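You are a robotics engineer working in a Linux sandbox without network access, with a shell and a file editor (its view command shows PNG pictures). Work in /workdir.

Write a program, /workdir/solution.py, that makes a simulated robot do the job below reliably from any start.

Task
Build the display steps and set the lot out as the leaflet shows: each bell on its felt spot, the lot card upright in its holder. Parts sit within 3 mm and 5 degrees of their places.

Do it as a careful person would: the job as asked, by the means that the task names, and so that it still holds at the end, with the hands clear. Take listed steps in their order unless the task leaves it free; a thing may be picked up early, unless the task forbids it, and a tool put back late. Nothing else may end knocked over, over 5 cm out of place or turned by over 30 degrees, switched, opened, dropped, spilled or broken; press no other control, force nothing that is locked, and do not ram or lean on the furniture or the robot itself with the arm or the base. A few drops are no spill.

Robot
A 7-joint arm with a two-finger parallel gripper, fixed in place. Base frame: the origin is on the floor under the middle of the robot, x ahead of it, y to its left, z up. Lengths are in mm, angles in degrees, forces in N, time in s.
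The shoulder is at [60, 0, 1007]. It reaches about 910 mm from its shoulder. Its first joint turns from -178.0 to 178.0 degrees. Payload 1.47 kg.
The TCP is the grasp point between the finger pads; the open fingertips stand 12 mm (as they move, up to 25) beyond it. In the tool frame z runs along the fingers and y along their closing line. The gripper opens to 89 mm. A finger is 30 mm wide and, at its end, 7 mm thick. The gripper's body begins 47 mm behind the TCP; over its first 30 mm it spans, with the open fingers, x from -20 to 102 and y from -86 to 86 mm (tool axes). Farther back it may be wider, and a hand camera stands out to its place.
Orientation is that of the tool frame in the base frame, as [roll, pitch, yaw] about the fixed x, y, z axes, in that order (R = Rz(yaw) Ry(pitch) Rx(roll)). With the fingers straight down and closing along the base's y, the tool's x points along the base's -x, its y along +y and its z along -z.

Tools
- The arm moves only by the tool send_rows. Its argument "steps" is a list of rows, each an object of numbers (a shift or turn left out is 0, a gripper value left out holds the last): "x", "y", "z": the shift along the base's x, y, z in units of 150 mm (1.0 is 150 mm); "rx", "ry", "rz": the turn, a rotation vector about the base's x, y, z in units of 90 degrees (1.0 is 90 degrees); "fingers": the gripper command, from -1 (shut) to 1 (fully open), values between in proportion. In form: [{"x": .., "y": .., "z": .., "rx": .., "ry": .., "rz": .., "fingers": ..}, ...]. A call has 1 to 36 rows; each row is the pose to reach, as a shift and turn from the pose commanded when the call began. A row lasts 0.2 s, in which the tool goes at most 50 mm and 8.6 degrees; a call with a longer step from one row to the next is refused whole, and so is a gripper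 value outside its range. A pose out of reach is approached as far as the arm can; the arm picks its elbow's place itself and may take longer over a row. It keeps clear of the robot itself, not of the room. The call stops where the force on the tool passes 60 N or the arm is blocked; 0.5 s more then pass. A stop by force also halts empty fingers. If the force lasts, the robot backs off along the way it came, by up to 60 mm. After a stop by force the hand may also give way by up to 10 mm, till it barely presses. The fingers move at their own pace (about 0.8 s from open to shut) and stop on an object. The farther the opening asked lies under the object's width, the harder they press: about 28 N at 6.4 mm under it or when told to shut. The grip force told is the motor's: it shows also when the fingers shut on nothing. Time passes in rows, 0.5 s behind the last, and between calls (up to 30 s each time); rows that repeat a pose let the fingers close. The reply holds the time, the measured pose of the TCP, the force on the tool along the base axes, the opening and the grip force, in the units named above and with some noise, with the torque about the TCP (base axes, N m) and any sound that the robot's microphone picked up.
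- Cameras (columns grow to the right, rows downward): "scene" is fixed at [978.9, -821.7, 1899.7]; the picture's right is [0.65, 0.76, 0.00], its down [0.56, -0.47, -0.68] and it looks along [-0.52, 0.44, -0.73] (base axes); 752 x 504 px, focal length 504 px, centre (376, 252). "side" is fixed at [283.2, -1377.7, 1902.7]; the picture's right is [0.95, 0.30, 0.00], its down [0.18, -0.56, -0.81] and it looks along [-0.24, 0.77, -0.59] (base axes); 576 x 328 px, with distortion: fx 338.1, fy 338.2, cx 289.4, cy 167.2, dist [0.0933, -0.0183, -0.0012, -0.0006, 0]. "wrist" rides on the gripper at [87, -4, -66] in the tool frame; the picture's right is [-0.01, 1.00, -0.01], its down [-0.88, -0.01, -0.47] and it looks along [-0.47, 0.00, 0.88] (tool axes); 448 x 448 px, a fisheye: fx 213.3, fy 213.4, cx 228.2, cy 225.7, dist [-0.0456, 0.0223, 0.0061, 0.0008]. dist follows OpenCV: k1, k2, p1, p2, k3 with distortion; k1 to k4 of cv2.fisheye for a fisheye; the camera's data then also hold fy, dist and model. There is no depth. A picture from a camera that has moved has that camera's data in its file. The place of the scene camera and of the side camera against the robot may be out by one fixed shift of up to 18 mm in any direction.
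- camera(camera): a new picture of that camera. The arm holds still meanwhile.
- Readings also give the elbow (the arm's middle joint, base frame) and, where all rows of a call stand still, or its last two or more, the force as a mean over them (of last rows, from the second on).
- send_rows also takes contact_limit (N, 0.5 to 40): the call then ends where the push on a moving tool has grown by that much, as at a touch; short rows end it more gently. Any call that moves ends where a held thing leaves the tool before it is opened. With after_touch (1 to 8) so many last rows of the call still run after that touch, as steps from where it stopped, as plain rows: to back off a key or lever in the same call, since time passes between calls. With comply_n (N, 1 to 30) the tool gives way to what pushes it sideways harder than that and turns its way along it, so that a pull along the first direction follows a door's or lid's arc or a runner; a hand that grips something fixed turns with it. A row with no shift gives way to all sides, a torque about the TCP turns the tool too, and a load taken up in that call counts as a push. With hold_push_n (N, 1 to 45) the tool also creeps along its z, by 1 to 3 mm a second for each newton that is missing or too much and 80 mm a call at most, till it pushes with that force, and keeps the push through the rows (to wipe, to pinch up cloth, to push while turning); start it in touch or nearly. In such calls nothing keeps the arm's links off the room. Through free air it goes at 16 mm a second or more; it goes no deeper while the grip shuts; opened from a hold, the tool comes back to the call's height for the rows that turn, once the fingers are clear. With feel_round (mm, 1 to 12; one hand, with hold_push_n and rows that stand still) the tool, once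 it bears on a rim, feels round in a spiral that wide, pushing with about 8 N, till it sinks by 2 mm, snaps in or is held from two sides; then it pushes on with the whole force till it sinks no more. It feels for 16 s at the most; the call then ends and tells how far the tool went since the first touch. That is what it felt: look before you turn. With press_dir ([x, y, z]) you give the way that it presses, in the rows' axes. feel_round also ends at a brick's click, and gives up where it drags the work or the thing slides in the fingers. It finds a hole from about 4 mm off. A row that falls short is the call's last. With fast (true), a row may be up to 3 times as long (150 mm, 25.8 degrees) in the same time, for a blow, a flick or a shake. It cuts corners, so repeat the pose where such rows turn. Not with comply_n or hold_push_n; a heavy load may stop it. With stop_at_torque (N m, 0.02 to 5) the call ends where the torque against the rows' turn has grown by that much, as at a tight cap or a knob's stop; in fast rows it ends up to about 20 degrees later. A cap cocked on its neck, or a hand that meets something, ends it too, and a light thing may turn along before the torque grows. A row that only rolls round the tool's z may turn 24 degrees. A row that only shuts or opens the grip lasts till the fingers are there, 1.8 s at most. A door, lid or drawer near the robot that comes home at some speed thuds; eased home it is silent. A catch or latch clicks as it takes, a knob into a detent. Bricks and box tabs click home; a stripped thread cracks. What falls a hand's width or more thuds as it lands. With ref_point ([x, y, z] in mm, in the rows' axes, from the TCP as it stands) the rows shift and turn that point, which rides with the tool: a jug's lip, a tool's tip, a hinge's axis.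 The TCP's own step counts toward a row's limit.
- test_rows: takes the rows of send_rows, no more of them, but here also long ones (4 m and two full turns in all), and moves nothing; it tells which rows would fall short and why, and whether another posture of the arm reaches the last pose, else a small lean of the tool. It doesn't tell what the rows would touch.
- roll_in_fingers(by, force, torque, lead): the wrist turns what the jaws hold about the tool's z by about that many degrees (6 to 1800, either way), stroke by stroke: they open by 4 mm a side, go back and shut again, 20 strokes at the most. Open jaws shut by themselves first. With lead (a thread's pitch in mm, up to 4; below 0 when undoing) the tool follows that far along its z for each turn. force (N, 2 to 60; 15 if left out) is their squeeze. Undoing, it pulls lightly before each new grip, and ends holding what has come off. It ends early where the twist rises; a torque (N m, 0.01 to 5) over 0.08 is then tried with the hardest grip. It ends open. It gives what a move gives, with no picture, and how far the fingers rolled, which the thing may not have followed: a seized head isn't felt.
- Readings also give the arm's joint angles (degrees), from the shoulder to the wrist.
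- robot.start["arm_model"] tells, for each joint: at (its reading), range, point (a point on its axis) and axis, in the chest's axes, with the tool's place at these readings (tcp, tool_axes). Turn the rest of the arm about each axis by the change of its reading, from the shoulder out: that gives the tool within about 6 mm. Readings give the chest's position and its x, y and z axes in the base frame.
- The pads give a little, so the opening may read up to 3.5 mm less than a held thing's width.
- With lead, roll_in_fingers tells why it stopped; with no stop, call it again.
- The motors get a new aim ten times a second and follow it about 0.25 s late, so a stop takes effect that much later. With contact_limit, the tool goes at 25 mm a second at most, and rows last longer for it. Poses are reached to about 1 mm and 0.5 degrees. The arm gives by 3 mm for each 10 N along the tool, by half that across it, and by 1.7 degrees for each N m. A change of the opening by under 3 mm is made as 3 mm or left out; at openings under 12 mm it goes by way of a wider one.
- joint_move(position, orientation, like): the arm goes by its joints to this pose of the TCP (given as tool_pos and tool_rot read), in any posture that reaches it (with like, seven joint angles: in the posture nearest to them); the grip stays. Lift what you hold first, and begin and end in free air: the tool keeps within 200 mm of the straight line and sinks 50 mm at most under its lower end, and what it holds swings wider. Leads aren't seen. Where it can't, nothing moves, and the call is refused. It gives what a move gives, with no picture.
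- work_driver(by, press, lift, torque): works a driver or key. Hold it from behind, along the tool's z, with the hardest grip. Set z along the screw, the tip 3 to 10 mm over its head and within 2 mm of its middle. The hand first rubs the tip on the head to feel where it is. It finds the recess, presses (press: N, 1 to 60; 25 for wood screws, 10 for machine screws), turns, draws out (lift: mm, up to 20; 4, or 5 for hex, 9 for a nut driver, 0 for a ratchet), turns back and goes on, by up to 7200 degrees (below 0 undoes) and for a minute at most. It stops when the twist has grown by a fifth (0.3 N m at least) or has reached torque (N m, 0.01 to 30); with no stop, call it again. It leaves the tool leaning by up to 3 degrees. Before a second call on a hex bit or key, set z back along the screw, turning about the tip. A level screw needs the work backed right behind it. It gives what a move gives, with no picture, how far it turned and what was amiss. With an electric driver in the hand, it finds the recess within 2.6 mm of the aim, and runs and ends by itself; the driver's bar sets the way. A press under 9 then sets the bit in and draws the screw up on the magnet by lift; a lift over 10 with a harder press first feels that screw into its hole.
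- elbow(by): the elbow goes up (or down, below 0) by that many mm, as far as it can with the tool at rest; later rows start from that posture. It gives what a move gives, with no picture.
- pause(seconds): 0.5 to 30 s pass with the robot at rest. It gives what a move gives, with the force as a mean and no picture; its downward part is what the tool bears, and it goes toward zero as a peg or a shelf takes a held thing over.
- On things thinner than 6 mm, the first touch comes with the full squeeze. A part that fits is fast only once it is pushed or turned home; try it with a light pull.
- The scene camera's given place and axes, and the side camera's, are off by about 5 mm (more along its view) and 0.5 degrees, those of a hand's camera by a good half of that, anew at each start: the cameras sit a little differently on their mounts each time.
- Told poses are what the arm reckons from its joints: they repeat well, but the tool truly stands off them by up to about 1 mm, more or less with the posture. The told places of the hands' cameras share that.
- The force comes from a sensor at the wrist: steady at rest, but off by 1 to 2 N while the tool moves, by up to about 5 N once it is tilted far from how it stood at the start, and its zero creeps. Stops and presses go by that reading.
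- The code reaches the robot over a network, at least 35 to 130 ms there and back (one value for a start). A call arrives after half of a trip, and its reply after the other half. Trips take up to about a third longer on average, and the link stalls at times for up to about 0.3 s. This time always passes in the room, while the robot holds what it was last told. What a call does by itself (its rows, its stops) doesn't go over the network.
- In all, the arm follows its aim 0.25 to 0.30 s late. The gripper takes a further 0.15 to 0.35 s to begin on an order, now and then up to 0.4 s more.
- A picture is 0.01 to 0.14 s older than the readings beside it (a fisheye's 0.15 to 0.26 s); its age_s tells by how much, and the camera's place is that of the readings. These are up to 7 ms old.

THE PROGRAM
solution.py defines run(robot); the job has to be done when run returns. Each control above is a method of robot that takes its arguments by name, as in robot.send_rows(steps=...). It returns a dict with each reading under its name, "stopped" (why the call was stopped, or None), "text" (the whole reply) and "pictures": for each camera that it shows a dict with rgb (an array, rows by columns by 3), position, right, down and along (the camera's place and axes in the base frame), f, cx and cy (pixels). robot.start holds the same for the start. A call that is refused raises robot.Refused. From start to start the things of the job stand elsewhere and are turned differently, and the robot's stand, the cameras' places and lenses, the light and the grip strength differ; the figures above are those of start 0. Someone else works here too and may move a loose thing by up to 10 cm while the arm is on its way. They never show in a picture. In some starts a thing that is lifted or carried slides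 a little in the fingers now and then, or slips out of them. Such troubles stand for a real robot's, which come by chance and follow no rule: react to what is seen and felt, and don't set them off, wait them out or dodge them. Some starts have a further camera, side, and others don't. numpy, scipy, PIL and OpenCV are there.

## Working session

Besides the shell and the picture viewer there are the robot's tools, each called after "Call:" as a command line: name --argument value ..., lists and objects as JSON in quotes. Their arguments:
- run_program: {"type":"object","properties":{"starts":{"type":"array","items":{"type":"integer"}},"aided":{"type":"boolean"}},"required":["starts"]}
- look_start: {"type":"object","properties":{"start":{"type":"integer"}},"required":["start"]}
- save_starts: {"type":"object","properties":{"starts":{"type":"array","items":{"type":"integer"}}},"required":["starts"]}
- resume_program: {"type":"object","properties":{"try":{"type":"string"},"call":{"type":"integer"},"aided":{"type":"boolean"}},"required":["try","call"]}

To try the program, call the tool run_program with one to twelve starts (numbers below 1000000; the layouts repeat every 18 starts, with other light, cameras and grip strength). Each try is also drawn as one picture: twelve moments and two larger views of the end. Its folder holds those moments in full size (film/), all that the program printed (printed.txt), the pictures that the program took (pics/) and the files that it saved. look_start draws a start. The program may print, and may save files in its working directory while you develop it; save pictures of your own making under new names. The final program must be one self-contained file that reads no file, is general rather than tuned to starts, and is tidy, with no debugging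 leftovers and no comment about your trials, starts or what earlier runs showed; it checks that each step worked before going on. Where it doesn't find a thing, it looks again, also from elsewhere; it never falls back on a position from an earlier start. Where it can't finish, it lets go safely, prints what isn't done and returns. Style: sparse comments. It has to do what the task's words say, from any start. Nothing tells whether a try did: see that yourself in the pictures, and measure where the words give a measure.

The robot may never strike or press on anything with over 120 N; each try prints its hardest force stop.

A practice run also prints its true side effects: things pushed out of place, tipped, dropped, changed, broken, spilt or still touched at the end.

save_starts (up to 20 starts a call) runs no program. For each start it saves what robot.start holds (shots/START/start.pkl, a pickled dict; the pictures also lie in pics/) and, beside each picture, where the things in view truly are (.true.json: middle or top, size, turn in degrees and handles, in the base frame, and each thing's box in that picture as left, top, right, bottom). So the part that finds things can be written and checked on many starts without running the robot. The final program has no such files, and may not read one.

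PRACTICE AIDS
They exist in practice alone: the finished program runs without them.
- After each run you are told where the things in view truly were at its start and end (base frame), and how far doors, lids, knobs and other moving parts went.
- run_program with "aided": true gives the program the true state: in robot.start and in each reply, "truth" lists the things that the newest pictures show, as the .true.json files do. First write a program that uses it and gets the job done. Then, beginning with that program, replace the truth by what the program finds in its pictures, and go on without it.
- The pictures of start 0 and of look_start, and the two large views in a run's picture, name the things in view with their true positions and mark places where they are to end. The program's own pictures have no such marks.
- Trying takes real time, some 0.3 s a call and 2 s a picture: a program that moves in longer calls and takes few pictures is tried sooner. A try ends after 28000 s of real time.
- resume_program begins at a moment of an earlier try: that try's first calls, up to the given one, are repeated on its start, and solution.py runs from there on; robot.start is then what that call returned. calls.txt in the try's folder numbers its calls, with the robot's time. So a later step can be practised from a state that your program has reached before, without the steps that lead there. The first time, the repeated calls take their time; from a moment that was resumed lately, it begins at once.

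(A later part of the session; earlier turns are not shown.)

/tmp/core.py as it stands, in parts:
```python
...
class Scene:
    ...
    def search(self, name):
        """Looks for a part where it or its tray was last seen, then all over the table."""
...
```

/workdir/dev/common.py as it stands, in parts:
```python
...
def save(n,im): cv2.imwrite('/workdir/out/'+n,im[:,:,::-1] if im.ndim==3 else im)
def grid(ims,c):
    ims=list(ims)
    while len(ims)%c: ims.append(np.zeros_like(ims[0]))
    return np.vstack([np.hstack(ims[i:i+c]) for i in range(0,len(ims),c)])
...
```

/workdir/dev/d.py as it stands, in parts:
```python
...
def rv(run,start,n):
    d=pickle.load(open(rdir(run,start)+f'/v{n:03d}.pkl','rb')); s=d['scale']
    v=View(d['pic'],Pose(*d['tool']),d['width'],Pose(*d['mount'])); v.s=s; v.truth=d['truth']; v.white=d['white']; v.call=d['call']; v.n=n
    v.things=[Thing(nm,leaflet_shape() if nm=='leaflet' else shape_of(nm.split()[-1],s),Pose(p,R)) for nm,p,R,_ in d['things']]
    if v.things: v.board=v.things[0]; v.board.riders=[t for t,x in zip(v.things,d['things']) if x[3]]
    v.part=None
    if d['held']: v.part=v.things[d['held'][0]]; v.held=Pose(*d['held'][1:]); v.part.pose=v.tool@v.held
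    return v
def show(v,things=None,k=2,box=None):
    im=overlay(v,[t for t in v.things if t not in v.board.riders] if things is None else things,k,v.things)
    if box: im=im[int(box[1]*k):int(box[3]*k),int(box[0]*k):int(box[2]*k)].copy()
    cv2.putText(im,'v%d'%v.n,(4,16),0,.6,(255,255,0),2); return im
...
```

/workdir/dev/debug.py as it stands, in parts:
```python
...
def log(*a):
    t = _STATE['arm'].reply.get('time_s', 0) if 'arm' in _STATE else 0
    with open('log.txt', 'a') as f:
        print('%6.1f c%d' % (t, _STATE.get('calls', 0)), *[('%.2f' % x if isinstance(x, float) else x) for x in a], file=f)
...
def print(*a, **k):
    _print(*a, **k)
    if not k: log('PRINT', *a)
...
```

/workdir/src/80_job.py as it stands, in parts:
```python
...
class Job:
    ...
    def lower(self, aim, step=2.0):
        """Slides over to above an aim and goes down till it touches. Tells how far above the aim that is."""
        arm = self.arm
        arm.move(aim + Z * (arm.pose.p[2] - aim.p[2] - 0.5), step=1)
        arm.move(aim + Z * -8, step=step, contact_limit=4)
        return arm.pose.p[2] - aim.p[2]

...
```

Call:
run_program --starts '[58,60,63,59,66,67,68,69,70,71]'

```text
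start 58: the program ran to its end; ended at 2077 s after 1499 calls; force stops 1, the hardest at 60 N; side effects: none; picture: runs/025_start58/film.png
truly, at the start (base frame, mm): display board middle [486.0, 148.0, 751.0], turned 59.0 degrees; stepped cheek middle [684.0, -59.0, 801.0], turned -135.0 degrees; stepped cheek middle [716.0, -27.0, 801.0], turned -135.0 degrees; slotted brace middle [418.0, 472.0, 768.0], turned 122.0 degrees; display tread middle [251.0, 373.0, 756.0], turned 122.0 degrees; display tread middle [310.0, 410.0, 756.0], turned 122.0 degrees; display tread middle [374.0, 456.0, 756.0], turned 119.0 degrees; brass knob bell middle [517.0, -122.0, 765.0], turned 22.0 degrees; nickel knob bell middle [586.0, -110.0, 765.0], turned 70.0 degrees; copper knob bell middle [621.0, -230.0, 765.0], turned -62.0 degrees; blue enamel bell middle [662.0, -162.0, 775.0], turned 172.0 degrees; red enamel bell middle [569.0, -34.0, 775.0], turned 156.0 degrees; green enamel bell middle [559.0, -145.0, 775.0], turned 43.0 degrees; tall nickel bell middle [728.0, -164.0, 785.0], turned 131.0 degrees; tall copper bell middle [669.0, -111.0, 785.0], turned -166.0 degrees; tall brass bell middle [601.0, -175.0, 785.0], turned -60.0 degrees
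truly, at the end (base frame, mm): display board middle [486.0, 148.0, 751.0], turned 59.0 degrees; stepped cheek middle [427.0, 91.0, 799.0], turned 59.0 degrees; stepped cheek middle [510.0, 228.0, 799.0], turned 59.0 degrees; slotted brace middle [410.0, 194.0, 821.0], turned 59.0 degrees; display tread middle [514.0, 132.0, 785.0], turned 59.0 degrees; display tread middle [468.0, 159.0, 817.0], turned 59.0 degrees; display tread middle [423.0, 187.0, 850.0], turned 59.0 degrees; brass knob bell middle [488.0, 90.0, 810.0], turned 6.0 degrees; nickel knob bell middle [514.0, 132.0, 810.0], turned 53.0 degrees; copper knob bell middle [540.0, 175.0, 810.0], turned -78.0 degrees; blue enamel bell middle [442.0, 118.0, 852.0], turned 159.0 degrees; red enamel bell middle [468.0, 159.0, 852.0], turned 125.0 degrees; green enamel bell middle [493.0, 202.0, 852.0], turned -48.0 degrees; tall nickel bell middle [397.0, 145.0, 894.0], turned 176.0 degrees; tall copper bell middle [422.0, 186.0, 894.0], turned -122.0 degrees; tall brass bell middle [447.0, 229.0, 894.0], turned -16.0 degrees
Setting the cheek: the part slipped out of the fingers.
Setting the cheek: the part slipped out of the fingers.
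Setting the cheek: the arm was stopped on its way.
Setting the tread: the part slipped out of the fingers.
Setting the card: the part slipped out of the fingers.
Setting the card: the card is not where it was.
Setting the card: the card is not where it was.
Setting the card: the card is not where it was.
Setting the card: the card is not where it was.
Setting the card: the card is not where it was.
Setting the card: the card is not where it was.
Setting the card: the card is not where it was.
Setting the card: the card is not where it was.
Setting the card: the card is not where it was.
Setting the card: the card is not where it was.
Setting the card: the card is not where it was.
Setting the card: the card was not found.
Setting the card: the card is not where it was.
Setting the card: the card is not where it was.
Setting the card: the card is not where it was.
Setting the card: the card is not where it was.
Setting the card: the card is not where it was.
Setting the card: the card is not where it was.
Setting the card: the card is not where it was.
Setting the card: the card is not where it was.
Setting the card: the card is not where it was.
Setting the card: the card is not where it was.
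Stopped because not all of the lot could be set out. Not done: card.

start 60: the program ran to its end; ended at 1025 s after 724 calls; force stops 0; side effects: none; picture: runs/025_start60/film.png
truly, at the start (base frame, mm): display board middle [373.0, 304.0, 745.0], turned 11.0 degrees; stepped cheek middle [672.0, 220.0, 794.0], turned -121.0 degrees; stepped cheek middle [695.0, 259.0, 794.0], turned -121.0 degrees; slotted brace middle [179.0, 654.0, 761.0], turned 147.0 degrees; display tread middle [70.0, 497.0, 750.0], turned 142.0 degrees; display tread middle [108.0, 555.0, 750.0], turned 147.0 degrees; display tread middle [141.0, 608.0, 750.0], turned 147.0 degrees; brass knob bell middle [517.0, 126.0, 759.0], turned -140.0 degrees; nickel knob bell middle [660.0, 39.0, 759.0], turned 3.0 degrees; copper knob bell middle [681.0, 95.0, 759.0], turned -119.0 degrees; blue enamel bell middle [560.0, 104.0, 768.0], turned 63.0 degrees; red enamel bell middle [587.0, 171.0, 768.0], turned -92.0 degrees; green enamel bell middle [729.0, 148.0, 768.0], turned -94.0 degrees; tall nickel bell middle [614.0, 68.0, 778.0], turned 68.0 degrees; tall copper bell middle [637.0, 186.0, 778.0], turned -153.0 degrees; tall brass bell middle [558.0, 236.0, 778.0], turned -128.0 degrees
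truly, at the end (base frame, mm): display board middle [373.0, 303.0, 745.0], turned 11.0 degrees; stepped cheek middle [291.0, 309.0, 792.0], turned 11.0 degrees; stepped cheek middle [446.0, 338.0, 792.0], turned 11.0 degrees; slotted brace middle [356.0, 389.0, 814.0], turned 11.0 degrees; display tread middle [379.0, 272.0, 778.0], turned 11.0 degrees; display tread middle [368.0, 323.0, 810.0], turned 11.0 degrees; display tread middle [359.0, 375.0, 842.0], turned 10.0 degrees; brass knob bell middle [331.0, 263.0, 803.0], turned 126.0 degrees; nickel knob bell middle [379.0, 272.0, 803.0], turned -76.0 degrees; copper knob bell middle [426.0, 282.0, 803.0], turned 147.0 degrees; blue enamel bell middle [321.0, 315.0, 844.0], turned -19.0 degrees; red enamel bell middle [369.0, 325.0, 844.0], turned -158.0 degrees; green enamel bell middle [417.0, 333.0, 844.0], turned 172.0 degrees; tall nickel bell middle [311.0, 367.0, 885.0], turned 124.0 degrees; tall copper bell middle [359.0, 376.0, 885.0], turned -127.0 degrees; tall brass bell middle [408.0, 384.0, 885.0], turned -117.0 degrees
Setting the red enamel: the part slipped out of the fingers.
Setting the card: the card is not where it was.
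The steps are built and the lot is set out.

start 63: the program ran to its end; ended at 826 s after 639 calls; force stops 0; side effects: none; picture: runs/025_start63/film.png
truly, at the start (base frame, mm): display board middle [528.0, 132.0, 748.0], turned 46.0 degrees; stepped cheek middle [784.0, -62.0, 796.0], turned -145.0 degrees; stepped cheek middle [821.0, -37.0, 796.0], turned -145.0 degrees; slotted brace middle [374.0, 516.0, 764.0], turned 148.0 degrees; display tread middle [263.0, 355.0, 753.0], turned 148.0 degrees; display tread middle [306.0, 416.0, 753.0], turned 148.0 degrees; display tread middle [351.0, 473.0, 753.0], turned 143.0 degrees; brass knob bell middle [777.0, -188.0, 762.0], turned -63.0 degrees; nickel knob bell middle [663.0, -73.0, 762.0], turned -8.0 degrees; copper knob bell middle [615.0, -60.0, 762.0], turned -147.0 degrees; blue enamel bell middle [690.0, -32.0, 770.0], turned -109.0 degrees; red enamel bell middle [674.0, -176.0, 770.0], turned 70.0 degrees; green enamel bell middle [641.0, -112.0, 770.0], turned 134.0 degrees; tall nickel bell middle [728.0, -146.0, 780.0], turned 87.0 degrees; tall copper bell middle [732.0, -76.0, 780.0], turned -139.0 degrees; tall brass bell middle [714.0, -227.0, 780.0], turned -9.0 degrees
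truly, at the end (base frame, mm): display board middle [528.0, 132.0, 748.0], turned 46.0 degrees; stepped cheek middle [460.0, 91.0, 794.0], turned 46.0 degrees; stepped cheek middle [568.0, 202.0, 794.0], turned 46.0 degrees; slotted brace middle [466.0, 193.0, 816.0], turned 46.0 degrees; display tread middle [551.0, 110.0, 780.0], turned 46.0 degrees; display tread middle [514.0, 147.0, 812.0], turned 46.0 degrees; display tread middle [477.0, 183.0, 843.0], turned 46.0 degrees; brass knob bell middle [517.0, 76.0, 805.0], turned 58.0 degrees; nickel knob bell middle [551.0, 110.0, 805.0], turned -52.0 degrees; copper knob bell middle [585.0, 145.0, 805.0], turned 169.0 degrees; blue enamel bell middle [481.0, 112.0, 845.0], turned -139.0 degrees; red enamel bell middle [514.0, 147.0, 845.0], turned 40.0 degrees; green enamel bell middle [548.0, 181.0, 845.0], turned 44.0 degrees; tall nickel bell middle [443.0, 149.0, 887.0], turned 118.0 degrees; tall copper bell middle [477.0, 183.0, 887.0], turned -114.0 degrees; tall brass bell middle [510.0, 217.0, 887.0], turned 38.0 degrees
The steps are built and the lot is set out.

start 59: the program ran to its end; ended at 842 s after 640 calls; force stops 0; side effects: none; picture: runs/025_start59/film.png
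truly, at the start (base frame, mm): display board middle [477.0, 245.0, 747.0], turned 123.0 degrees; stepped cheek middle [701.0, 19.0, 799.0], turned -132.0 degrees; stepped cheek middle [733.0, 55.0, 799.0], turned -132.0 degrees; slotted brace middle [300.0, 594.0, 764.0], turned 137.0 degrees; display tread middle [159.0, 450.0, 752.0], turned -39.0 degrees; display tread middle [209.0, 503.0, 752.0], turned 137.0 degrees; display tread middle [259.0, 557.0, 752.0], turned 137.0 degrees; brass knob bell middle [715.0, -50.0, 762.0], turned 114.0 degrees; nickel knob bell middle [674.0, -78.0, 762.0], turned -128.0 degrees; copper knob bell middle [605.0, 40.0, 762.0], turned 30.0 degrees; blue enamel bell middle [589.0, -7.0, 771.0], turned -153.0 degrees; red enamel bell middle [521.0, -50.0, 771.0], turned 103.0 degrees; green enamel bell middle [756.0, -79.0, 771.0], turned 25.0 degrees; tall nickel bell middle [646.0, -157.0, 781.0], turned -77.0 degrees; tall copper bell middle [566.0, -70.0, 781.0], turned 124.0 degrees; tall brass bell middle [656.0, 0.0, 781.0], turned -153.0 degrees
truly, at the end (base frame, mm): display board middle [477.0, 245.0, 747.0], turned 123.0 degrees; stepped cheek middle [503.0, 164.0, 797.0], turned 123.0 degrees; stepped cheek middle [413.0, 303.0, 797.0], turned 123.0 degrees; slotted brace middle [398.0, 195.0, 819.0], turned -57.0 degrees; display tread middle [506.0, 264.0, 782.0], turned 123.0 degrees; display tread middle [459.0, 233.0, 815.0], turned -57.0 degrees; display tread middle [412.0, 203.0, 849.0], turned -57.0 degrees; brass knob bell middle [533.0, 220.0, 808.0], turned 131.0 degrees; nickel knob bell middle [504.0, 263.0, 808.0], turned -95.0 degrees; copper knob bell middle [478.0, 306.0, 808.0], turned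 63.0 degrees; blue enamel bell middle [486.0, 189.0, 851.0], turned -120.0 degrees; red enamel bell middle [459.0, 233.0, 851.0], turned 135.0 degrees; green enamel bell middle [430.0, 276.0, 851.0], turned 58.0 degrees; tall nickel bell middle [440.0, 160.0, 895.0], turned -44.0 degrees; tall copper bell middle [412.0, 203.0, 895.0], turned 112.0 degrees; tall brass bell middle [384.0, 246.0, 895.0], turned -60.0 degrees
The steps are built and the lot is set out.

start 66: the program ran to its end; ended at 894 s after 658 calls; force stops 0; side effects: none; picture: runs/025_start66/film.png
truly, at the start (base frame, mm): display board middle [435.0, 165.0, 761.0], turned -125.0 degrees; stepped cheek middle [687.0, -1.0, 812.0], turned -132.0 degrees; stepped cheek middle [718.0, 34.0, 812.0], turned -132.0 degrees; slotted brace middle [382.0, 506.0, 778.0], turned 108.0 degrees; display tread middle [195.0, 449.0, 767.0], turned -69.0 degrees; display tread middle [262.0, 471.0, 767.0], turned 108.0 degrees; display tread middle [338.0, 490.0, 767.0], turned 107.0 degrees; brass knob bell middle [667.0, -55.0, 776.0], turned 113.0 degrees; nickel knob bell middle [526.0, -71.0, 776.0], turned -158.0 degrees; copper knob bell middle [666.0, -169.0, 776.0], turned -22.0 degrees; blue enamel bell middle [558.0, -104.0, 785.0], turned -69.0 degrees; red enamel bell middle [579.0, -29.0, 785.0], turned 63.0 degrees; green enamel bell middle [725.0, -92.0, 785.0], turned -42.0 degrees; tall nickel bell middle [620.0, -150.0, 795.0], turned 166.0 degrees; tall copper bell middle [656.0, -104.0, 795.0], turned 112.0 degrees; tall brass bell middle [569.0, 27.0, 795.0], turned 145.0 degrees
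truly, at the end (base frame, mm): display board middle [435.0, 165.0, 761.0], turned -125.0 degrees; stepped cheek middle [499.0, 219.0, 810.0], turned -125.0 degrees; stepped cheek middle [407.0, 87.0, 810.0], turned -125.0 degrees; slotted brace middle [510.0, 113.0, 832.0], turned 55.0 degrees; display tread middle [409.0, 184.0, 795.0], turned -125.0 degrees; display tread middle [453.0, 153.0, 828.0], turned 55.0 degrees; display tread middle [497.0, 122.0, 861.0], turned 55.0 degrees; brass knob bell middle [437.0, 225.0, 821.0], turned -103.0 degrees; nickel knob bell middle [410.0, 183.0, 821.0], turned 2.0 degrees; copper knob bell middle [380.0, 142.0, 821.0], turned 138.0 degrees; blue enamel bell middle [482.0, 194.0, 863.0], turned 91.0 degrees; red enamel bell middle [454.0, 154.0, 863.0], turned -153.0 degrees; green enamel bell middle [426.0, 112.0, 863.0], turned 118.0 degrees; tall nickel bell middle [525.0, 163.0, 905.0], turned -169.0 degrees; tall copper bell middle [496.0, 123.0, 905.0], turned 152.0 degrees; tall brass bell middle [468.0, 81.0, 905.0], turned 170.0 degrees
Setting the brass knob: the fingers missed the brass knob.
The steps are built and the lot is set out.

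start 67: the program ran to its end; ended at 994 s after 749 calls; force stops 0; side effects: none; picture: runs/025_start67/film.png
truly, at the start (base frame, mm): display board middle [532.0, 232.0, 758.0], turned -147.0 degrees; stepped cheek middle [783.0, 71.0, 809.0], turned -123.0 degrees; stepped cheek middle [809.0, 111.0, 809.0], turned -123.0 degrees; slotted brace middle [427.0, 616.0, 775.0], turned 127.0 degrees; display tread middle [265.0, 498.0, 763.0], turned 127.0 degrees; display tread middle [333.0, 533.0, 763.0], turned 127.0 degrees; display tread middle [384.0, 594.0, 763.0], turned 129.0 degrees; brass knob bell middle [637.0, -26.0, 773.0], turned -43.0 degrees; nickel knob bell middle [669.0, -58.0, 773.0], turned 22.0 degrees; copper knob bell middle [689.0, 27.0, 773.0], turned 38.0 degrees; blue enamel bell middle [728.0, -87.0, 782.0], turned -152.0 degrees; red enamel bell middle [784.0, -131.0, 782.0], turned 166.0 degrees; green enamel bell middle [773.0, -24.0, 782.0], turned -21.0 degrees; tall nickel bell middle [823.0, -27.0, 792.0], turned 163.0 degrees; tall copper bell middle [743.0, 43.0, 792.0], turned 86.0 degrees; tall brass bell middle [678.0, 82.0, 792.0], turned 10.0 degrees
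truly, at the end (base frame, mm): display board middle [532.0, 232.0, 758.0], turned -147.0 degrees; stepped cheek middle [614.0, 258.0, 807.0], turned -147.0 degrees; stepped cheek middle [475.0, 169.0, 807.0], turned -147.0 degrees; slotted brace middle [582.0, 154.0, 830.0], turned 33.0 degrees; display tread middle [514.0, 259.0, 793.0], turned 33.0 degrees; display tread middle [544.0, 213.0, 826.0], turned 33.0 degrees; display tread middle [574.0, 167.0, 860.0], turned 33.0 degrees; brass knob bell middle [558.0, 288.0, 819.0], turned 126.0 degrees; nickel knob bell middle [515.0, 259.0, 819.0], turned 144.0 degrees; copper knob bell middle [472.0, 233.0, 819.0], turned 161.0 degrees; blue enamel bell middle [588.0, 241.0, 861.0], turned -29.0 degrees; red enamel bell middle [545.0, 214.0, 861.0], turned 112.0 degrees; green enamel bell middle [501.0, 186.0, 861.0], turned -62.0 degrees; tall nickel bell middle [617.0, 195.0, 905.0], turned -179.0 degrees; tall copper bell middle [574.0, 168.0, 905.0], turned 104.0 degrees; tall brass bell middle [531.0, 140.0, 905.0], turned 28.0 degrees
Setting the brace: something is in the way of the brace.
Setting the red enamel: the red enamel is not where it was.
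Setting the green enamel: the part slipped out of the fingers.
The steps are built and the lot is set out.

start 68: the program ran to its end; ended at 845 s after 651 calls; force stops 0; side effects: none; picture: runs/025_start68/film.png
truly, at the start (base frame, mm): display board middle [483.0, 297.0, 743.0], turned 140.0 degrees; stepped cheek middle [735.0, 132.0, 794.0], turned -121.0 degrees; stepped cheek middle [759.0, 172.0, 794.0], turned -121.0 degrees; slotted brace middle [275.0, 589.0, 760.0], turned 147.0 degrees; display tread middle [172.0, 417.0, 748.0], turned -28.0 degrees; display tread middle [202.0, 485.0, 748.0], turned 147.0 degrees; display tread middle [241.0, 546.0, 748.0], turned 147.0 degrees; brass knob bell middle [732.0, 10.0, 757.0], turned -125.0 degrees; nickel knob bell middle [718.0, -50.0, 757.0], turned -104.0 degrees; copper knob bell middle [562.0, 49.0, 757.0], turned 46.0 degrees; blue enamel bell middle [682.0, -8.0, 767.0], turned 124.0 degrees; red enamel bell middle [645.0, 84.0, 767.0], turned -22.0 degrees; green enamel bell middle [621.0, 16.0, 767.0], turned 164.0 degrees; tall nickel bell middle [775.0, 36.0, 777.0], turned 52.0 degrees; tall copper bell middle [612.0, 126.0, 777.0], turned 128.0 degrees; tall brass bell middle [695.0, 62.0, 777.0], turned 130.0 degrees
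truly, at the end (base frame, mm): display board middle [483.0, 297.0, 743.0], turned 141.0 degrees; stepped cheek middle [533.0, 228.0, 792.0], turned 141.0 degrees; stepped cheek middle [406.0, 332.0, 792.0], turned 141.0 degrees; slotted brace middle [424.0, 226.0, 815.0], turned -39.0 degrees; display tread middle [504.0, 323.0, 777.0], turned 141.0 degrees; display tread middle [469.0, 281.0, 811.0], turned -39.0 degrees; display tread middle [434.0, 238.0, 844.0], turned -39.0 degrees; brass knob bell middle [543.0, 290.0, 803.0], turned -76.0 degrees; nickel knob bell middle [504.0, 322.0, 803.0], turned -54.0 degrees; copper knob bell middle [465.0, 354.0, 803.0], turned 101.0 degrees; blue enamel bell middle [508.0, 248.0, 846.0], turned 174.0 degrees; red enamel bell middle [468.0, 280.0, 846.0], turned 14.0 degrees; green enamel bell middle [430.0, 313.0, 846.0], turned -145.0 degrees; tall nickel bell middle [473.0, 206.0, 889.0], turned 72.0 degrees; tall copper bell middle [434.0, 237.0, 889.0], turned 104.0 degrees; tall brass bell middle [395.0, 271.0, 889.0], turned 117.0 degrees
Setting the brass knob: the brass knob is not where it was.
The steps are built and the lot is set out.

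start 69: the program ran to its end; ended at 824 s after 640 calls; force stops 0; side effects: none; picture: runs/025_start69/film.png
truly, at the start (base frame, mm): display board middle [531.0, 158.0, 758.0], turned 77.0 degrees; stepped cheek middle [738.0, -46.0, 808.0], turned -128.0 degrees; stepped cheek middle [766.0, -10.0, 808.0], turned -128.0 degrees; slotted brace middle [398.0, 498.0, 774.0], turned 140.0 degrees; display tread middle [270.0, 352.0, 763.0], turned 140.0 degrees; display tread middle [315.0, 406.0, 763.0], turned -41.0 degrees; display tread middle [360.0, 460.0, 763.0], turned 140.0 degrees; brass knob bell middle [714.0, -127.0, 772.0], turned -75.0 degrees; nickel knob bell middle [554.0, -102.0, 772.0], turned -164.0 degrees; copper knob bell middle [728.0, -198.0, 772.0], turned 109.0 degrees; blue enamel bell middle [616.0, -99.0, 781.0], turned 136.0 degrees; red enamel bell middle [780.0, -149.0, 781.0], turned 85.0 degrees; green enamel bell middle [680.0, -181.0, 781.0], turned -39.0 degrees; tall nickel bell middle [635.0, -150.0, 791.0], turned 130.0 degrees; tall copper bell middle [629.0, -38.0, 791.0], turned 142.0 degrees; tall brass bell middle [687.0, -65.0, 791.0], turned 103.0 degrees
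truly, at the end (base frame, mm): display board middle [532.0, 158.0, 758.0], turned 77.0 degrees; stepped cheek middle [493.0, 86.0, 806.0], turned 76.0 degrees; stepped cheek middle [530.0, 240.0, 806.0], turned 77.0 degrees; slotted brace middle [445.0, 179.0, 828.0], turned 77.0 degrees; display tread middle [563.0, 150.0, 791.0], turned 77.0 degrees; display tread middle [512.0, 163.0, 824.0], turned -104.0 degrees; display tread middle [460.0, 176.0, 856.0], turned 77.0 degrees; brass knob bell middle [551.0, 103.0, 817.0], turned -74.0 degrees; nickel knob bell middle [563.0, 150.0, 817.0], turned -162.0 degrees; copper knob bell middle [575.0, 198.0, 817.0], turned 110.0 degrees; blue enamel bell middle [499.0, 115.0, 858.0], turned 137.0 degrees; red enamel bell middle [512.0, 164.0, 858.0], turned -94.0 degrees; green enamel bell middle [522.0, 210.0, 858.0], turned -37.0 degrees; tall nickel bell middle [448.0, 127.0, 900.0], turned 161.0 degrees; tall copper bell middle [461.0, 176.0, 900.0], turned -171.0 degrees; tall brass bell middle [472.0, 223.0, 900.0], turned 149.0 degrees
The steps are built and the lot is set out.

start 70: the program ran to its end; ended at 1486 s after 999 calls; force stops 0; side effects: none; picture: runs/025_start70/film.png
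truly, at the start (base frame, mm): display board middle [449.0, 229.0, 760.0], turned -131.0 degrees; stepped cheek middle [745.0, 154.0, 809.0], turned -120.0 degrees; stepped cheek middle [767.0, 192.0, 809.0], turned -120.0 degrees; slotted brace middle [283.0, 594.0, 776.0], turned 141.0 degrees; display tread middle [175.0, 446.0, 765.0], turned 140.0 degrees; display tread middle [203.0, 504.0, 765.0], turned 141.0 degrees; display tread middle [246.0, 557.0, 765.0], turned 141.0 degrees; brass knob bell middle [656.0, 60.0, 774.0], turned -51.0 degrees; nickel knob bell middle [705.0, 19.0, 774.0], turned -135.0 degrees; copper knob bell middle [609.0, 73.0, 774.0], turned -58.0 degrees; blue enamel bell middle [643.0, 109.0, 783.0], turned -136.0 degrees; red enamel bell middle [701.0, 63.0, 783.0], turned 43.0 degrees; green enamel bell middle [756.0, -17.0, 783.0], turned -66.0 degrees; tall nickel bell middle [711.0, 112.0, 793.0], turned 30.0 degrees; tall copper bell middle [636.0, 177.0, 793.0], turned 62.0 degrees; tall brass bell middle [780.0, 65.0, 793.0], turned 172.0 degrees
truly, at the end (base frame, mm): display board middle [448.0, 230.0, 760.0], turned -131.0 degrees; stepped cheek middle [514.0, 276.0, 807.0], turned -131.0 degrees; stepped cheek middle [413.0, 157.0, 807.0], turned -130.0 degrees; slotted brace middle [514.0, 172.0, 828.0], turned 49.0 degrees; display tread middle [424.0, 250.0, 793.0], turned 50.0 degrees; display tread middle [464.0, 216.0, 825.0], turned 49.0 degrees; display tread middle [503.0, 183.0, 856.0], turned 50.0 degrees; brass knob bell middle [455.0, 287.0, 818.0], turned 78.0 degrees; nickel knob bell middle [424.0, 250.0, 818.0], turned 5.0 degrees; copper knob bell middle [393.0, 214.0, 818.0], turned 64.0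 degrees; blue enamel bell middle [495.0, 253.0, 858.0], turned -12.0 degrees; red enamel bell middle [464.0, 217.0, 858.0], turned -178.0 degrees; green enamel bell middle [433.0, 181.0, 858.0], turned 101.0 degrees; tall nickel bell middle [534.0, 220.0, 899.0], turned 52.0 degrees; tall copper bell middle [503.0, 183.0, 899.0], turned 82.0 degrees; tall brass bell middle [471.0, 147.0, 899.0], turned -171.0 degrees
Setting the green enamel: the part slipped out of the fingers.
Setting the green enamel: the fingers missed the green enamel.
Setting the green enamel: the fingers met something above the green enamel.
Setting the green enamel: the fingers met something above the green enamel.
Setting the green enamel: the fingers met something above the green enamel.
Setting the green enamel: the fingers met something above the green enamel.
Setting the green enamel: the fingers met something above the green enamel.
Setting the green enamel: the fingers met something above the green enamel.
Setting the green enamel: the fingers met something above the green enamel.
Setting the green enamel: the fingers met something above the green enamel.
Setting the brass knob: the brass knob is not where it was.
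Setting the green enamel: the fingers missed the green enamel.
The steps are built and the lot is set out.

start 71: the program ran to its end; ended at 858 s after 637 calls; force stops 0; side effects: none; picture: runs/025_start71/film.png
truly, at the start (base frame, mm): display board middle [483.0, 278.0, 747.0], turned 158.0 degrees; stepped cheek middle [736.0, 116.0, 796.0], turned -135.0 degrees; stepped cheek middle [768.0, 148.0, 796.0], turned -135.0 degrees; slotted brace middle [360.0, 634.0, 763.0], turned 128.0 degrees; display tread middle [205.0, 520.0, 752.0], turned 128.0 degrees; display tread middle [260.0, 562.0, 752.0], turned 128.0 degrees; display tread middle [315.0, 605.0, 752.0], turned 128.0 degrees; brass knob bell middle [767.0, 33.0, 761.0], turned 109.0 degrees; nickel knob bell middle [641.0, 77.0, 761.0], turned -58.0 degrees; copper knob bell middle [641.0, -9.0, 761.0], turned 134.0 degrees; blue enamel bell middle [602.0, 29.0, 770.0], turned -71.0 degrees; red enamel bell middle [578.0, 91.0, 770.0], turned 151.0 degrees; green enamel bell middle [680.0, -49.0, 770.0], turned 39.0 degrees; tall nickel bell middle [703.0, 39.0, 780.0], turned -46.0 degrees; tall copper bell middle [608.0, 136.0, 780.0], turned -174.0 degrees; tall brass bell middle [694.0, 104.0, 780.0], turned 104.0 degrees
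truly, at the end (base frame, mm): display board middle [483.0, 278.0, 747.0], turned 158.0 degrees; stepped cheek middle [549.0, 228.0, 795.0], turned 158.0 degrees; stepped cheek middle [402.0, 288.0, 795.0], turned 158.0 degrees; slotted brace middle [450.0, 195.0, 816.0], turned -23.0 degrees; display tread middle [496.0, 308.0, 780.0], turned -22.0 degrees; display tread middle [475.0, 258.0, 812.0], turned -22.0 degrees; display tread middle [456.0, 210.0, 845.0], turned -22.0 degrees; brass knob bell middle [541.0, 288.0, 805.0], turned 176.0 degrees; nickel knob bell middle [495.0, 306.0, 805.0], turned -6.0 degrees; copper knob bell middle [450.0, 325.0, 805.0], turned -158.0 degrees; blue enamel bell middle [521.0, 239.0, 846.0], turned -3.0 degrees; red enamel bell middle [475.0, 258.0, 846.0], turned -111.0 degrees; green enamel bell middle [430.0, 276.0, 846.0], turned 106.0 degrees; tall nickel bell middle [500.0, 191.0, 889.0], turned -23.0 degrees; tall copper bell middle [456.0, 210.0, 889.0], turned -165.0 degrees; tall brass bell middle [410.0, 228.0, 889.0], turned 96.0 degrees
The steps are built and the lot is set out.
```

```bash
cd /workdir/dev; python3 rep.py 25 0; cd ..; awk '/stopped on its way/{print; exit} NR>8' runs/025_start58/log.txt | grep -vE "confirm.*board" | tail -22 | cut -c1-150; grep -A9 "pick card" runs/025_start58/log.txt | cut -c1-150; grep -A14 "pick brace" runs/025_start67/log.txt | grep -v board| cut -c1-130;  grep -m1 -A24 "pick green" runs/025_start70/log.txt | cut -c1-130; grep "green" runs/025_start70/log.txt | tail -16 | cut -c1-120
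```

```text
58 FAIL ch4 ch0 ch0 ch4 br4 tr4s tr4 tr0 tr4 ta2 ta2 ta2 en2 en2 en2 kn2 kn2 kn2 ca0 | worst 0.9 blue enamel | low 0.48 v146 card
59 OK ch4 ch4 br7 tr4 tr4 tr4 ta2 ta2 ta2 en2 en2 en2 kn2 kn2 kn2 ca7n | worst 0.9 brass tall | low 0.67 v35 board
60 OK ch4s ch4 br23s tr4s tr4 tr4 ta2 ta2 ta2 en2 en0 en2 en2 kn2 kn2 kn2 ca6 | worst 1.1 red enamel | low 0.57 v113 card
63 OK ch4s ch4 br6 tr4 tr4 tr4 ta2 ta2 ta2 en2 en2 en2 kn2 kn2 kn2 ca10 | worst 1.0 card True | low 0.65 v113 green enamel
66 OK ch4 ch4 br4 tr4 tr4 tr4 ta2 ta2 ta2 en2 en2 en2 kn2 kn2 kn2 ca9 | worst 1.2 blue enamel | low 0.68 v118 tread
67 OK ch4 ch4s br35s tr4 tr4 tr4 ta2 ta2 ta2 en2 en2 en0 en2 kn2 kn2 kn2 ca8 | worst 1.1 blue enamel | low 0.6 v41 brace
68 OK ch4 ch4 br6s tr4 tr4 tr4 ta2 ta2 ta2 en2 en2 en2 kn2 kn2 kn2 ca5 | worst 1.4 card True | low 0.58 v119 tread
69 OK ch4 ch4 br4s tr4 tr4 tr4 ta2 ta2 ta2 en2 en2 en2 kn2 kn2 kn2 ca9 | worst 1.1 red enamel | low 0.6 v116 green enamel
70 OK ch4 ch4 br5s tr4 tr4 tr4 ta2 ta2 ta2 en2 en2 en0 kn2 kn2 kn2 ca8 en2n | worst 1.4 green enamel | low 0.61 v94 green enamel
71 OK ch4 ch4 br5 tr4 tr4 tr4 ta2n ta2 ta2 en2 en2 en2 kn2 kn2 kn2 ca8 | worst 1.2 nickel tall | low 0.69 v114 tread
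 152.2 c93 STOPPED stopped in row 2: the held thing left the tool; the commanded pose is now the measured one
 152.2 c93 TEXT heard: thud
 153.4 c93 PRINT Setting the cheek: the part slipped out of the fingers.
 167.6 c105 spot v25 cheek cheek 0.77 [708. -24. 763.] 97*
 204.7 c110   confirm v26 cheek True 0.82 [-0.83 -0.59  0.87] -0.02
 207.4 c113   confirm v27 cheek True 0.78 [-0.23  0.11 -0.4 ] -2.30
 216.2 c120 pick cheek w -0.18 lean 90 side 180 [ 0.5 -0.3  0.1]
 216.2 c121 STOPPED stopped in row 2: the held thing left the tool; the commanded pose is now the measured one
 217.6 c121 PRINT Setting the cheek: the part slipped out of the fingers.
 232.8 c135 spot v31 cheek cheek 0.73 [708. -25. 768.] 104*
 268.5 c140   confirm v32 cheek True 0.79 [-0.62 -0.92  1.13] -1.65
 271.2 c143   confirm v33 cheek True 0.78 [0.01 0.01 0.  ] 0.29
 280.1 c150 pick cheek w -0.18 lean 90 side 180 [0.4 0.4 0. ]
 282.8 c152 TEXT put back cheek parking
 288.2 c157   held v35 cheek 0.76 [-0.1 -0.1 -0.6] [ 0.   0.6 -0.1] w 28.40 lag [-0.26 -0.43] 
 297.6 c158 touch cheek [ 0.3  0.3 -0.2] free
 299.6 c159 touch cheek [-0.1  0.6  7.1] 
 309.0 c167   confirm v36 cheek True 0.83 [-0.69  0.45  0.02] 0.16
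 311.7 c170   confirm v37 cheek True 0.82 [0.07 0.13 0.02] 0.72
 316.5 c173 touch None [-0.1  0.8  7.7] 
 317.4 c175 STOPPED stopped in row 1: the force on the tool passed its limit at 60 N (the readings are from after the stop); the commanded pose is now
 318.8 c175 PRINT Setting the cheek: the arm was stopped on its way.
1105.4 c749 pick card w 0.09 lean 25 side 0 [-0.4  1.6 -0.3]
1108.5 c752 STOPPED stopped in row 5: the held thing left the tool; the commanded pose is now the measured one
1109.9 c752 PRINT Setting the card: the part slipped out of the fingers.
1128.9 c770 spot v142 card
1141.7 c780 spot v145 card card 0.58 [424. 459. 745.] 0
1149.2 c784   confirm v146 card True 0.48 [0.77 0.55 0.  ] 0.51
1151.8 c787   confirm v147 card False 0.37 [0. 0. 0.] 0.00
1151.8 c787 PRINT Setting the card: the card is not where it was.
1169.5 c802 spot v150 card
1183.0 c812 spot v153 card card 0.60 [425. 459. 745.] 0
 198.7 c136 pick brace w 0.11 lean 10 side 0 [ 0.3 -0.5  0.3]
 205.4 c142   held v33 brace 0.75 [ -4.1  -1.1 -13. ] [-0.  -3.  -0.1] w 6.00 lag [-0.09 -0.04] SLID
 209.2 c145 touch brace [-0.2 -0.5 -0.1] free
 210.2 c147   held v34 brace 0.79 [ -4.7  -1.2 -13.3] [-0. -3. -0.] w 6.00 lag [-0.01 -0.5 ] SLID
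 212.7 c148 touch brace [ 0.2 -0.   0.3] free
 216.0 c150 touch brace [ 0.4 -0.4 46.1] 
 217.9 c152 touch brace [-0.1  0.1 46.2] 
 220.0 c154 touch brace [-0.4  0.2 45.6] 
 222.4 c156 touch brace [ 0.2  0.8 45.1] 
 225.2 c158 touch brace [ 0.1 -0.4 41.8] 
 227.7 c160 touch brace [-0.1 -0.2 42.1] 
 232.6 c162 touch brace [ 0.6 -0.2 17.3] 
 235.8 c165   held v35 brace 0.77 [ -4.3  -1.2 -14.7] [-0.  -3.  -0.3] w 6.00 lag [-1.1 -0.1] SLID
 565.7 c439 pick green enamel w 0.56 lean 0 side 0 [ 0.4 -0.  -0. ]
 570.0 c443 STOPPED the held thing left the tool; the commanded pose is now the measured one
 570.0 c443 TEXT heard: thud
 572.4 c443 PRINT Setting the green enamel: the part slipped out of the fingers.
 591.0 c461 spot v87 enamel green enamel 0.61 [519. 104. 768.] 101
 618.0 c467   confirm v88 green enamel True 0.67 [ 0.22 -2.91 -0.01] 0.26
 620.5 c470   confirm v89 green enamel True 0.66 [ 0.1  -0.45 -0.02] -0.40
 624.5 c473 touch None [ 2.8  0.  15.6] 
 629.3 c477 PRINT Setting the green enamel: the fingers missed the green enamel.
 651.9 c497 spot v92 enamel green enamel 0.62 [542. 101. 768.] 102
 678.8 c503   confirm v93 green enamel True 0.68 [ 0.15 -1.68 -0.  ] 0.64
 681.3 c506   confirm v94 green enamel True 0.61 [-0.13 -0.38 -0.01] -0.19
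 684.4 c508 touch None [0.5 0.2 4.4] 
 684.4 c508 PRINT Setting the green enamel: the fingers met something above the green enamel.
 704.8 c526 spot v97 enamel green enamel 0.64 [542. 101. 768.] 102
 734.1 c532   confirm v98 green enamel True 0.71 [ 0.16 -1.12 -0.01] 0.53
 736.6 c535   confirm v99 green enamel True 0.67 [-0.02 -0.25 -0.02] -0.86
 739.6 c537 touch None [0.6 0.5 4.8] 
 739.6 c537 PRINT Setting the green enamel: the fingers met something above the green enamel.
 760.1 c555 spot v102 enamel green enamel 0.68 [541. 101. 767.] 103
 789.9 c561   confirm v103 green enamel True 0.71 [ 1.03 -1.06 -0.  ] -0.46
 792.4 c564   confirm v104 green enamel True 0.63 [ 0.11 -0.32 -0.02] -0.55
 795.3 c566 touch None [0.7 0.2 5.3] 
 795.3 c566 PRINT Setting the green enamel: the fingers met something above the green enamel.
 817.2 c584 spot v107 enamel green enamel 0.66 [541. 101. 768.] 102
1358.1 c914   confirm v163 green enamel True 0.65 [ 0.24  0.08 -0.02] -0.96
1366.8 c921 PRINT Setting the green enamel: the fingers missed the green enamel.
1387.6 c939 spot v166 enamel green enamel 0.68 [541. 102. 768.] 102
1414.6 c945   confirm v167 green enamel True 0.64 [ 0.67 -1.07 -0.01] -0.72
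1417.1 c948   confirm v168 green enamel True 0.64 [-0.11 -0.28 -0.02] -0.03
1425.0 c954 pick green enamel w 0.16 lean 103 side 180 [0.3 0.  5.4]
1433.3 c960   held v169 green enamel 0.64 [0. 0. 0.] [0. 0. 0.] w 10.80 lag [ 0.42 -0.1 ] 
1438.7 c963 touch green enamel [0.6 0.1 0.5] free
1439.8 c965   held v170 green enamel 0.64 [0. 0. 0.] [ 0. -0. -0.] w 10.80 lag [0.49 0.22] 
1443.7 c967 touch green enamel [ 0.5  0.8 14. ] 
1447.9 c971   confirm v171 green enamel True 0.69 [ 3.36 -2.48  0.  ] -0.01
1447.9 c971 sits1 green enamel False 0.69 [-0.3  4.2  0. ] 0.00
1461.6 c981   confirm v172 green enamel True 0.75 [-3.02  3.42  0.  ] -0.01
1461.6 c981 sits1 green enamel True 0.75 [-0.9 -0.4  0. ] 0.00
1479.8 c997   confirm v175 green enamel True 0.80 [1.31 0.35 0.  ] -0.00
1479.8 c997 sits3 green enamel True 0.80 [-1.1  0.8  0. ] 0.00
```

```bash
cd /workdir/dev; cat > t47.py <<'EOF'
from d import *
ims=[]
for a,k in (((25,58,37),'cheek'),((25,58,141),None),((25,58,147),None),((25,70,93),'green enamel'),((25,70,94),'green enamel'),((25,67,34),'brace')):
    v=rv(*a); ims.append(show(v,[t for t in v.things if t.name==k and t not in v.board.riders],1.7,(74,60,374,360)))
save('a.png',grid(ims,3))
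EOF
python3 t47.py; cat > rp.py <<'EOF'
import sys,re
run,st,a,b=map(int,sys.argv[1:])
for l in open(f'/workdir/runs/{run:03d}_start{st}/replies.txt'):
    w=l.split()
    if not a<=int(w[0])<=b or w[1]=='camera': continue
    g=lambda k:(re.search(k+r': ([^|]*)',l) or [0,''])[1].strip()
    print(w[0],w[1],g('tool_pos'),g('tool_rot'),g('contact_force'),g('grip_width'),'STOP' if 'stop' in l.lower() else '')
EOF
python3 rp.py 25 58 171 177; grep -A8 "stopped on its way" ../runs/025_start58/log.txt | cut -c1-120; python3 rp.py 25 70 505 509
```

```text
171 send_rows [540.9, 164.0, 816.4] [-180.0, 4.9, 29.3] [0.1, -0.4, 0.2] 68.8 
172 send_rows [541.1, 164.2, 789.9] [-180.0, 4.9, 29.3] [-0.2, -0.2, 0.3] 68.8 
173 send_rows [541.3, 164.5, 783.8] [179.8, 4.9, 29.2] [-1.6, -0.4, 2.2] 68.8 STOP
174 send_rows [541.4, 164.2, 784.1] [-179.8, 5.1, 28.9] [-0.1, 0.3, 0.3] 68.8 
175 send_rows [544.5, 164.2, 790.7] [-179.7, 4.5, 28.8] [0.3, -1.7, 2.3] 38.0 STOP
176 pause [544.0, 164.6, 790.7] [-179.7, 4.5, 28.8] [-0.4, 0.0, 1.4] 0.0 STOP
177 send_rows [544.3, 164.0, 860.6] [-179.8, 4.5, 28.7] [-0.1, -0.4, 0.2] 0.0 STOP
 318.8 c175 PRINT Setting the cheek: the arm was stopped on its way.
 333.8 c188 spot v40 cheek cheek 0.85 [432. 169. 759.] 90*
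 369.2 c193   confirm v41 cheek True 0.84 [-0.59 -0.44  0.16] -104.15
 371.9 c196   confirm v42 cheek True 0.83 [-0.03  0.03  0.04] 25.90
 376.8 c199 touch None [0.4 0.4 6.1] 
 381.8 c204 pick cheek w -0.15 lean 85 side 180 [-0.1  0.3  7.4]
 384.6 c206 TEXT put back cheek parking
 392.9 c211   held v44 cheek 0.80 [ 0.  -0.3 -0.1] [-0.  -0.   0.1] w 53.20 lag [-0.19  0.39] 
 402.3 c212 touch cheek [ 0.2  0.5 -0.2] free
505 pause [531.0, 51.5, 814.5] [-180.0, 0.1, -103.3] [0.2, 0.4, -0.1] 26.0 
507 send_rows [529.7, 51.4, 809.1] [180.0, 0.1, -103.4] [0.1, 0.5, -0.1] 26.0 
508 send_rows [530.4, 51.4, 787.7] [-179.5, 0.3, -103.3] [0.0, 1.2, 1.0] 26.0 STOP
509 pause [530.2, 51.3, 787.8] [-179.7, -0.2, -103.4] [0.5, -0.5, 1.8] 26.4 
```

View /workdir/out/a.png

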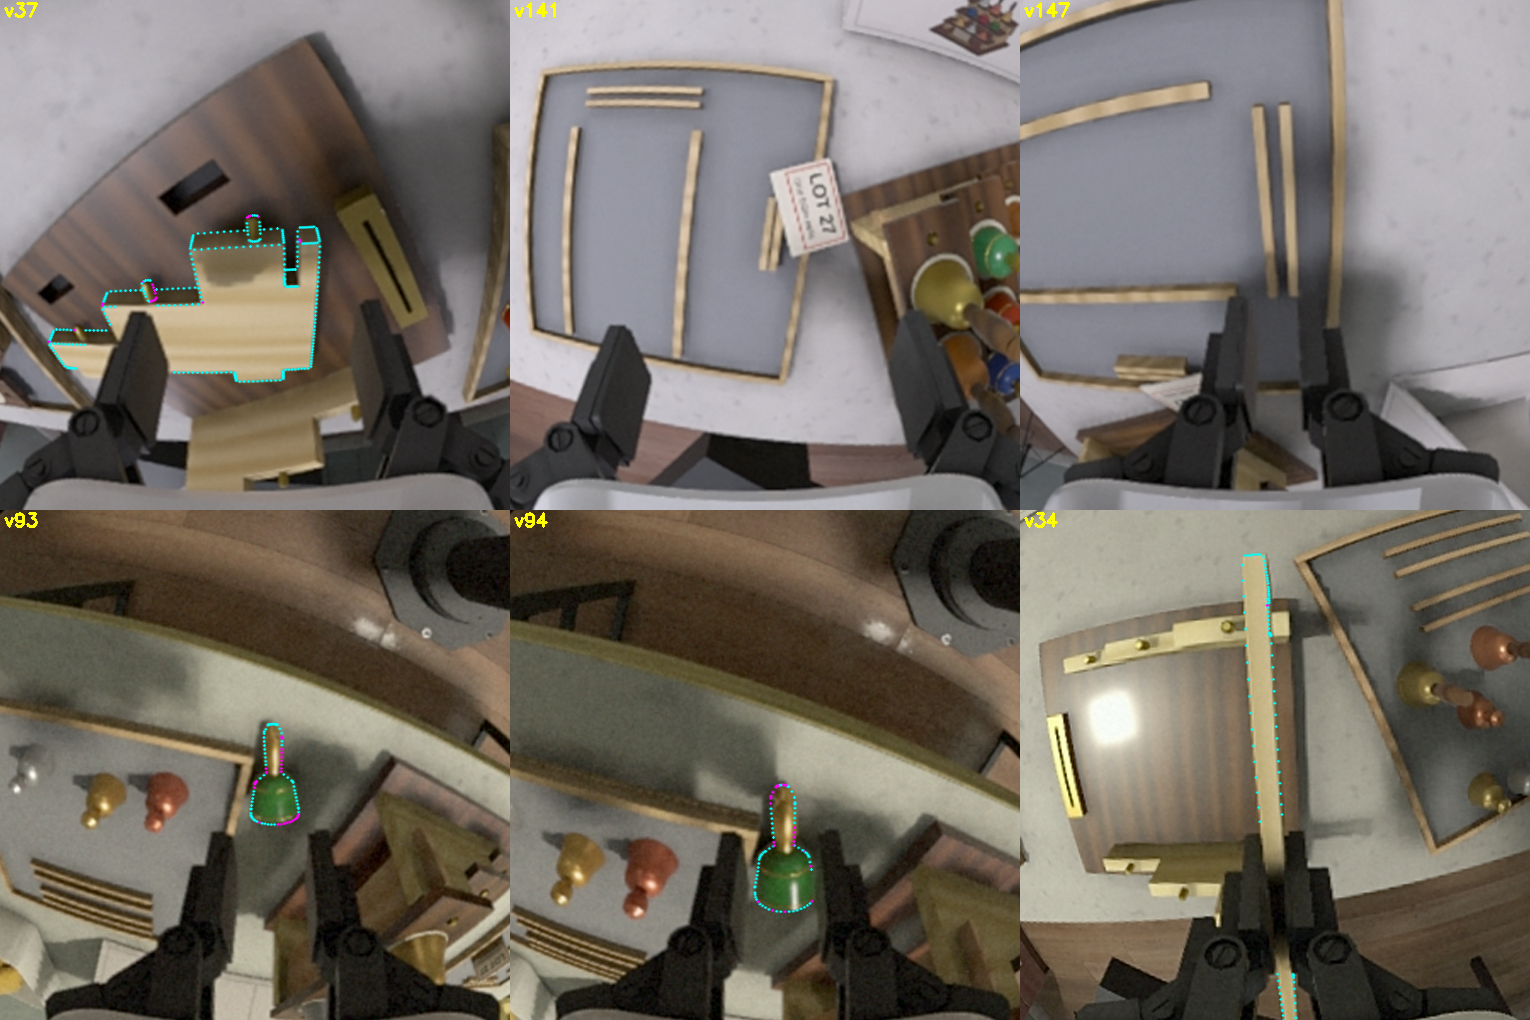

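```bash
cd /workdir/dev; cat > t48.py <<'EOF'
import glob,re,numpy as np,sys
kind=sys.argv[1]
for f in sorted(sum([glob.glob(f'/workdir/runs/{int(r):03d}_*/log.txt') for r in sys.argv[2:]],[])):
    held=None;T=[]
    for l in open(f):
        vec=[np.array(x.split(),float) for x in re.findall(r'\[([-\d. e]+)\]',l)]
        if f'pick {kind}' in l: T=[]; H=[]; pk=l.split('lean')[1].split('[')[0]
        if re.search(f'held v\\d+ {kind}',l): H.append((l.split()[5],vec[0],vec[1][1]))
        if f'touch {kind}' in l and H: T.append((vec[0][2],H[-1]))
        if f'sits1 {kind}' in l and len(T)>1:
            z,(s,p,t)=T[-2]
            if abs(p[2])>1.9 or len(T)>6 or abs(z-8.3)>1.5: print(f[14:25],pk,'n',len(T),s,p,t,'true drop %.1f'%(z-8.3-p[2]))
EOF
python3 t48.py brace 18 21 25; echo; python3 t48.py cheek 21 25; echo;  python3 t48.py tread 21 25
```

```text
018_start22  0 side 0  n 7 0.86 [-0.5 -0.4 -4.3] -3.1 true drop -2.5
018_start23  0 side 0  n 3 0.76 [0.8 0.3 3.6] -0.1 true drop -1.5
018_start24  0 side 0  n 4 0.90 [ 0.2 -0.5 -0.2] -0.0 true drop -2.3
018_start28  0 side 0  n 8 0.92 [ 0.3 -0.1 -0.4] -0.0 true drop 2.0
021_start47  0 side 0  n 3 0.83 [ 0.1 -0.4  2.8] -0.1 true drop -1.4
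021_start48  0 side 0  n 5 0.93 [-0.9 -0.4 -4.4] -3.0 true drop 1.1
021_start49  10 side 0  n 3 0.91 [ 0.8 -0.2 -3.6] 0.0 true drop 3.6
025_start59  0 side 0  n 7 0.78 [0.2 0.5 0.5] -0.0 true drop -2.0
025_start60  0 side 0  n 23 0.56 [-0.7 -0.   1.9] -3.0 true drop -2.3
025_start66  0 side 0  n 4 0.88 [ 0.4 -0.6 -1.7] -0.0 true drop -1.0
025_start67  10 side 0  n 35 0.62 [-0.6 -0.5 -6.5] 3.0 true drop 4.4
025_start68  0 side 0  n 6 0.81 [ 0.3  0.3 -5.4] 0.0 true drop 4.9
025_start70  0 side 0  n 5 0.89 [-0.  -0.7 -4.5] -3.0 true drop 2.4

021_start47  30 side 180  n 3 0.79 [-0.1 -0.3 -5.7] -0.1 true drop 5.1
021_start48  0 side -90  n 9 0.86 [ 0.  -0.4 -0.3] -0.4 true drop 1.0
021_start50  10 side 90  n 49 0.79 [0.1 0.6 0.5] -1.5 true drop -0.4
021_start52  20 side 90  n 11 0.84 [-0.   0.3 -0.7] -0.6 true drop -0.4
021_start55  20 side 90  n 7 0.82 [-0.   0.1 -0.7] -0.1 true drop 0.1
025_start63  15 side 90  n 4 0.81 [ 0.1  0.2 -3.6] 4.0 true drop 3.4
025_start67  25 side 90  n 4 0.74 [ -4.8  -0.  -26.7] 4.7 true drop 26.3

021_start46  0 side 0  n 3 0.88 [ -0.2  -0.4 -11.4] -0.8 true drop 11.1
021_start47  0 side 0  n 3 0.84 [-0.1 -0.  -6.2] 0.0 true drop 6.2
021_start50  0 side 0  n 3 0.87 [-0.2 -0.2 -4. ] -0.6 true drop 4.2
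025_start58  0 side 0  n 4 0.85 [ 0.2 -0.2 -3.5] -0.3 true drop 3.6
025_start60  0 side 0  n 4 0.83 [-0.3  0.2 -4.2] -0.8 true drop 4.7
```

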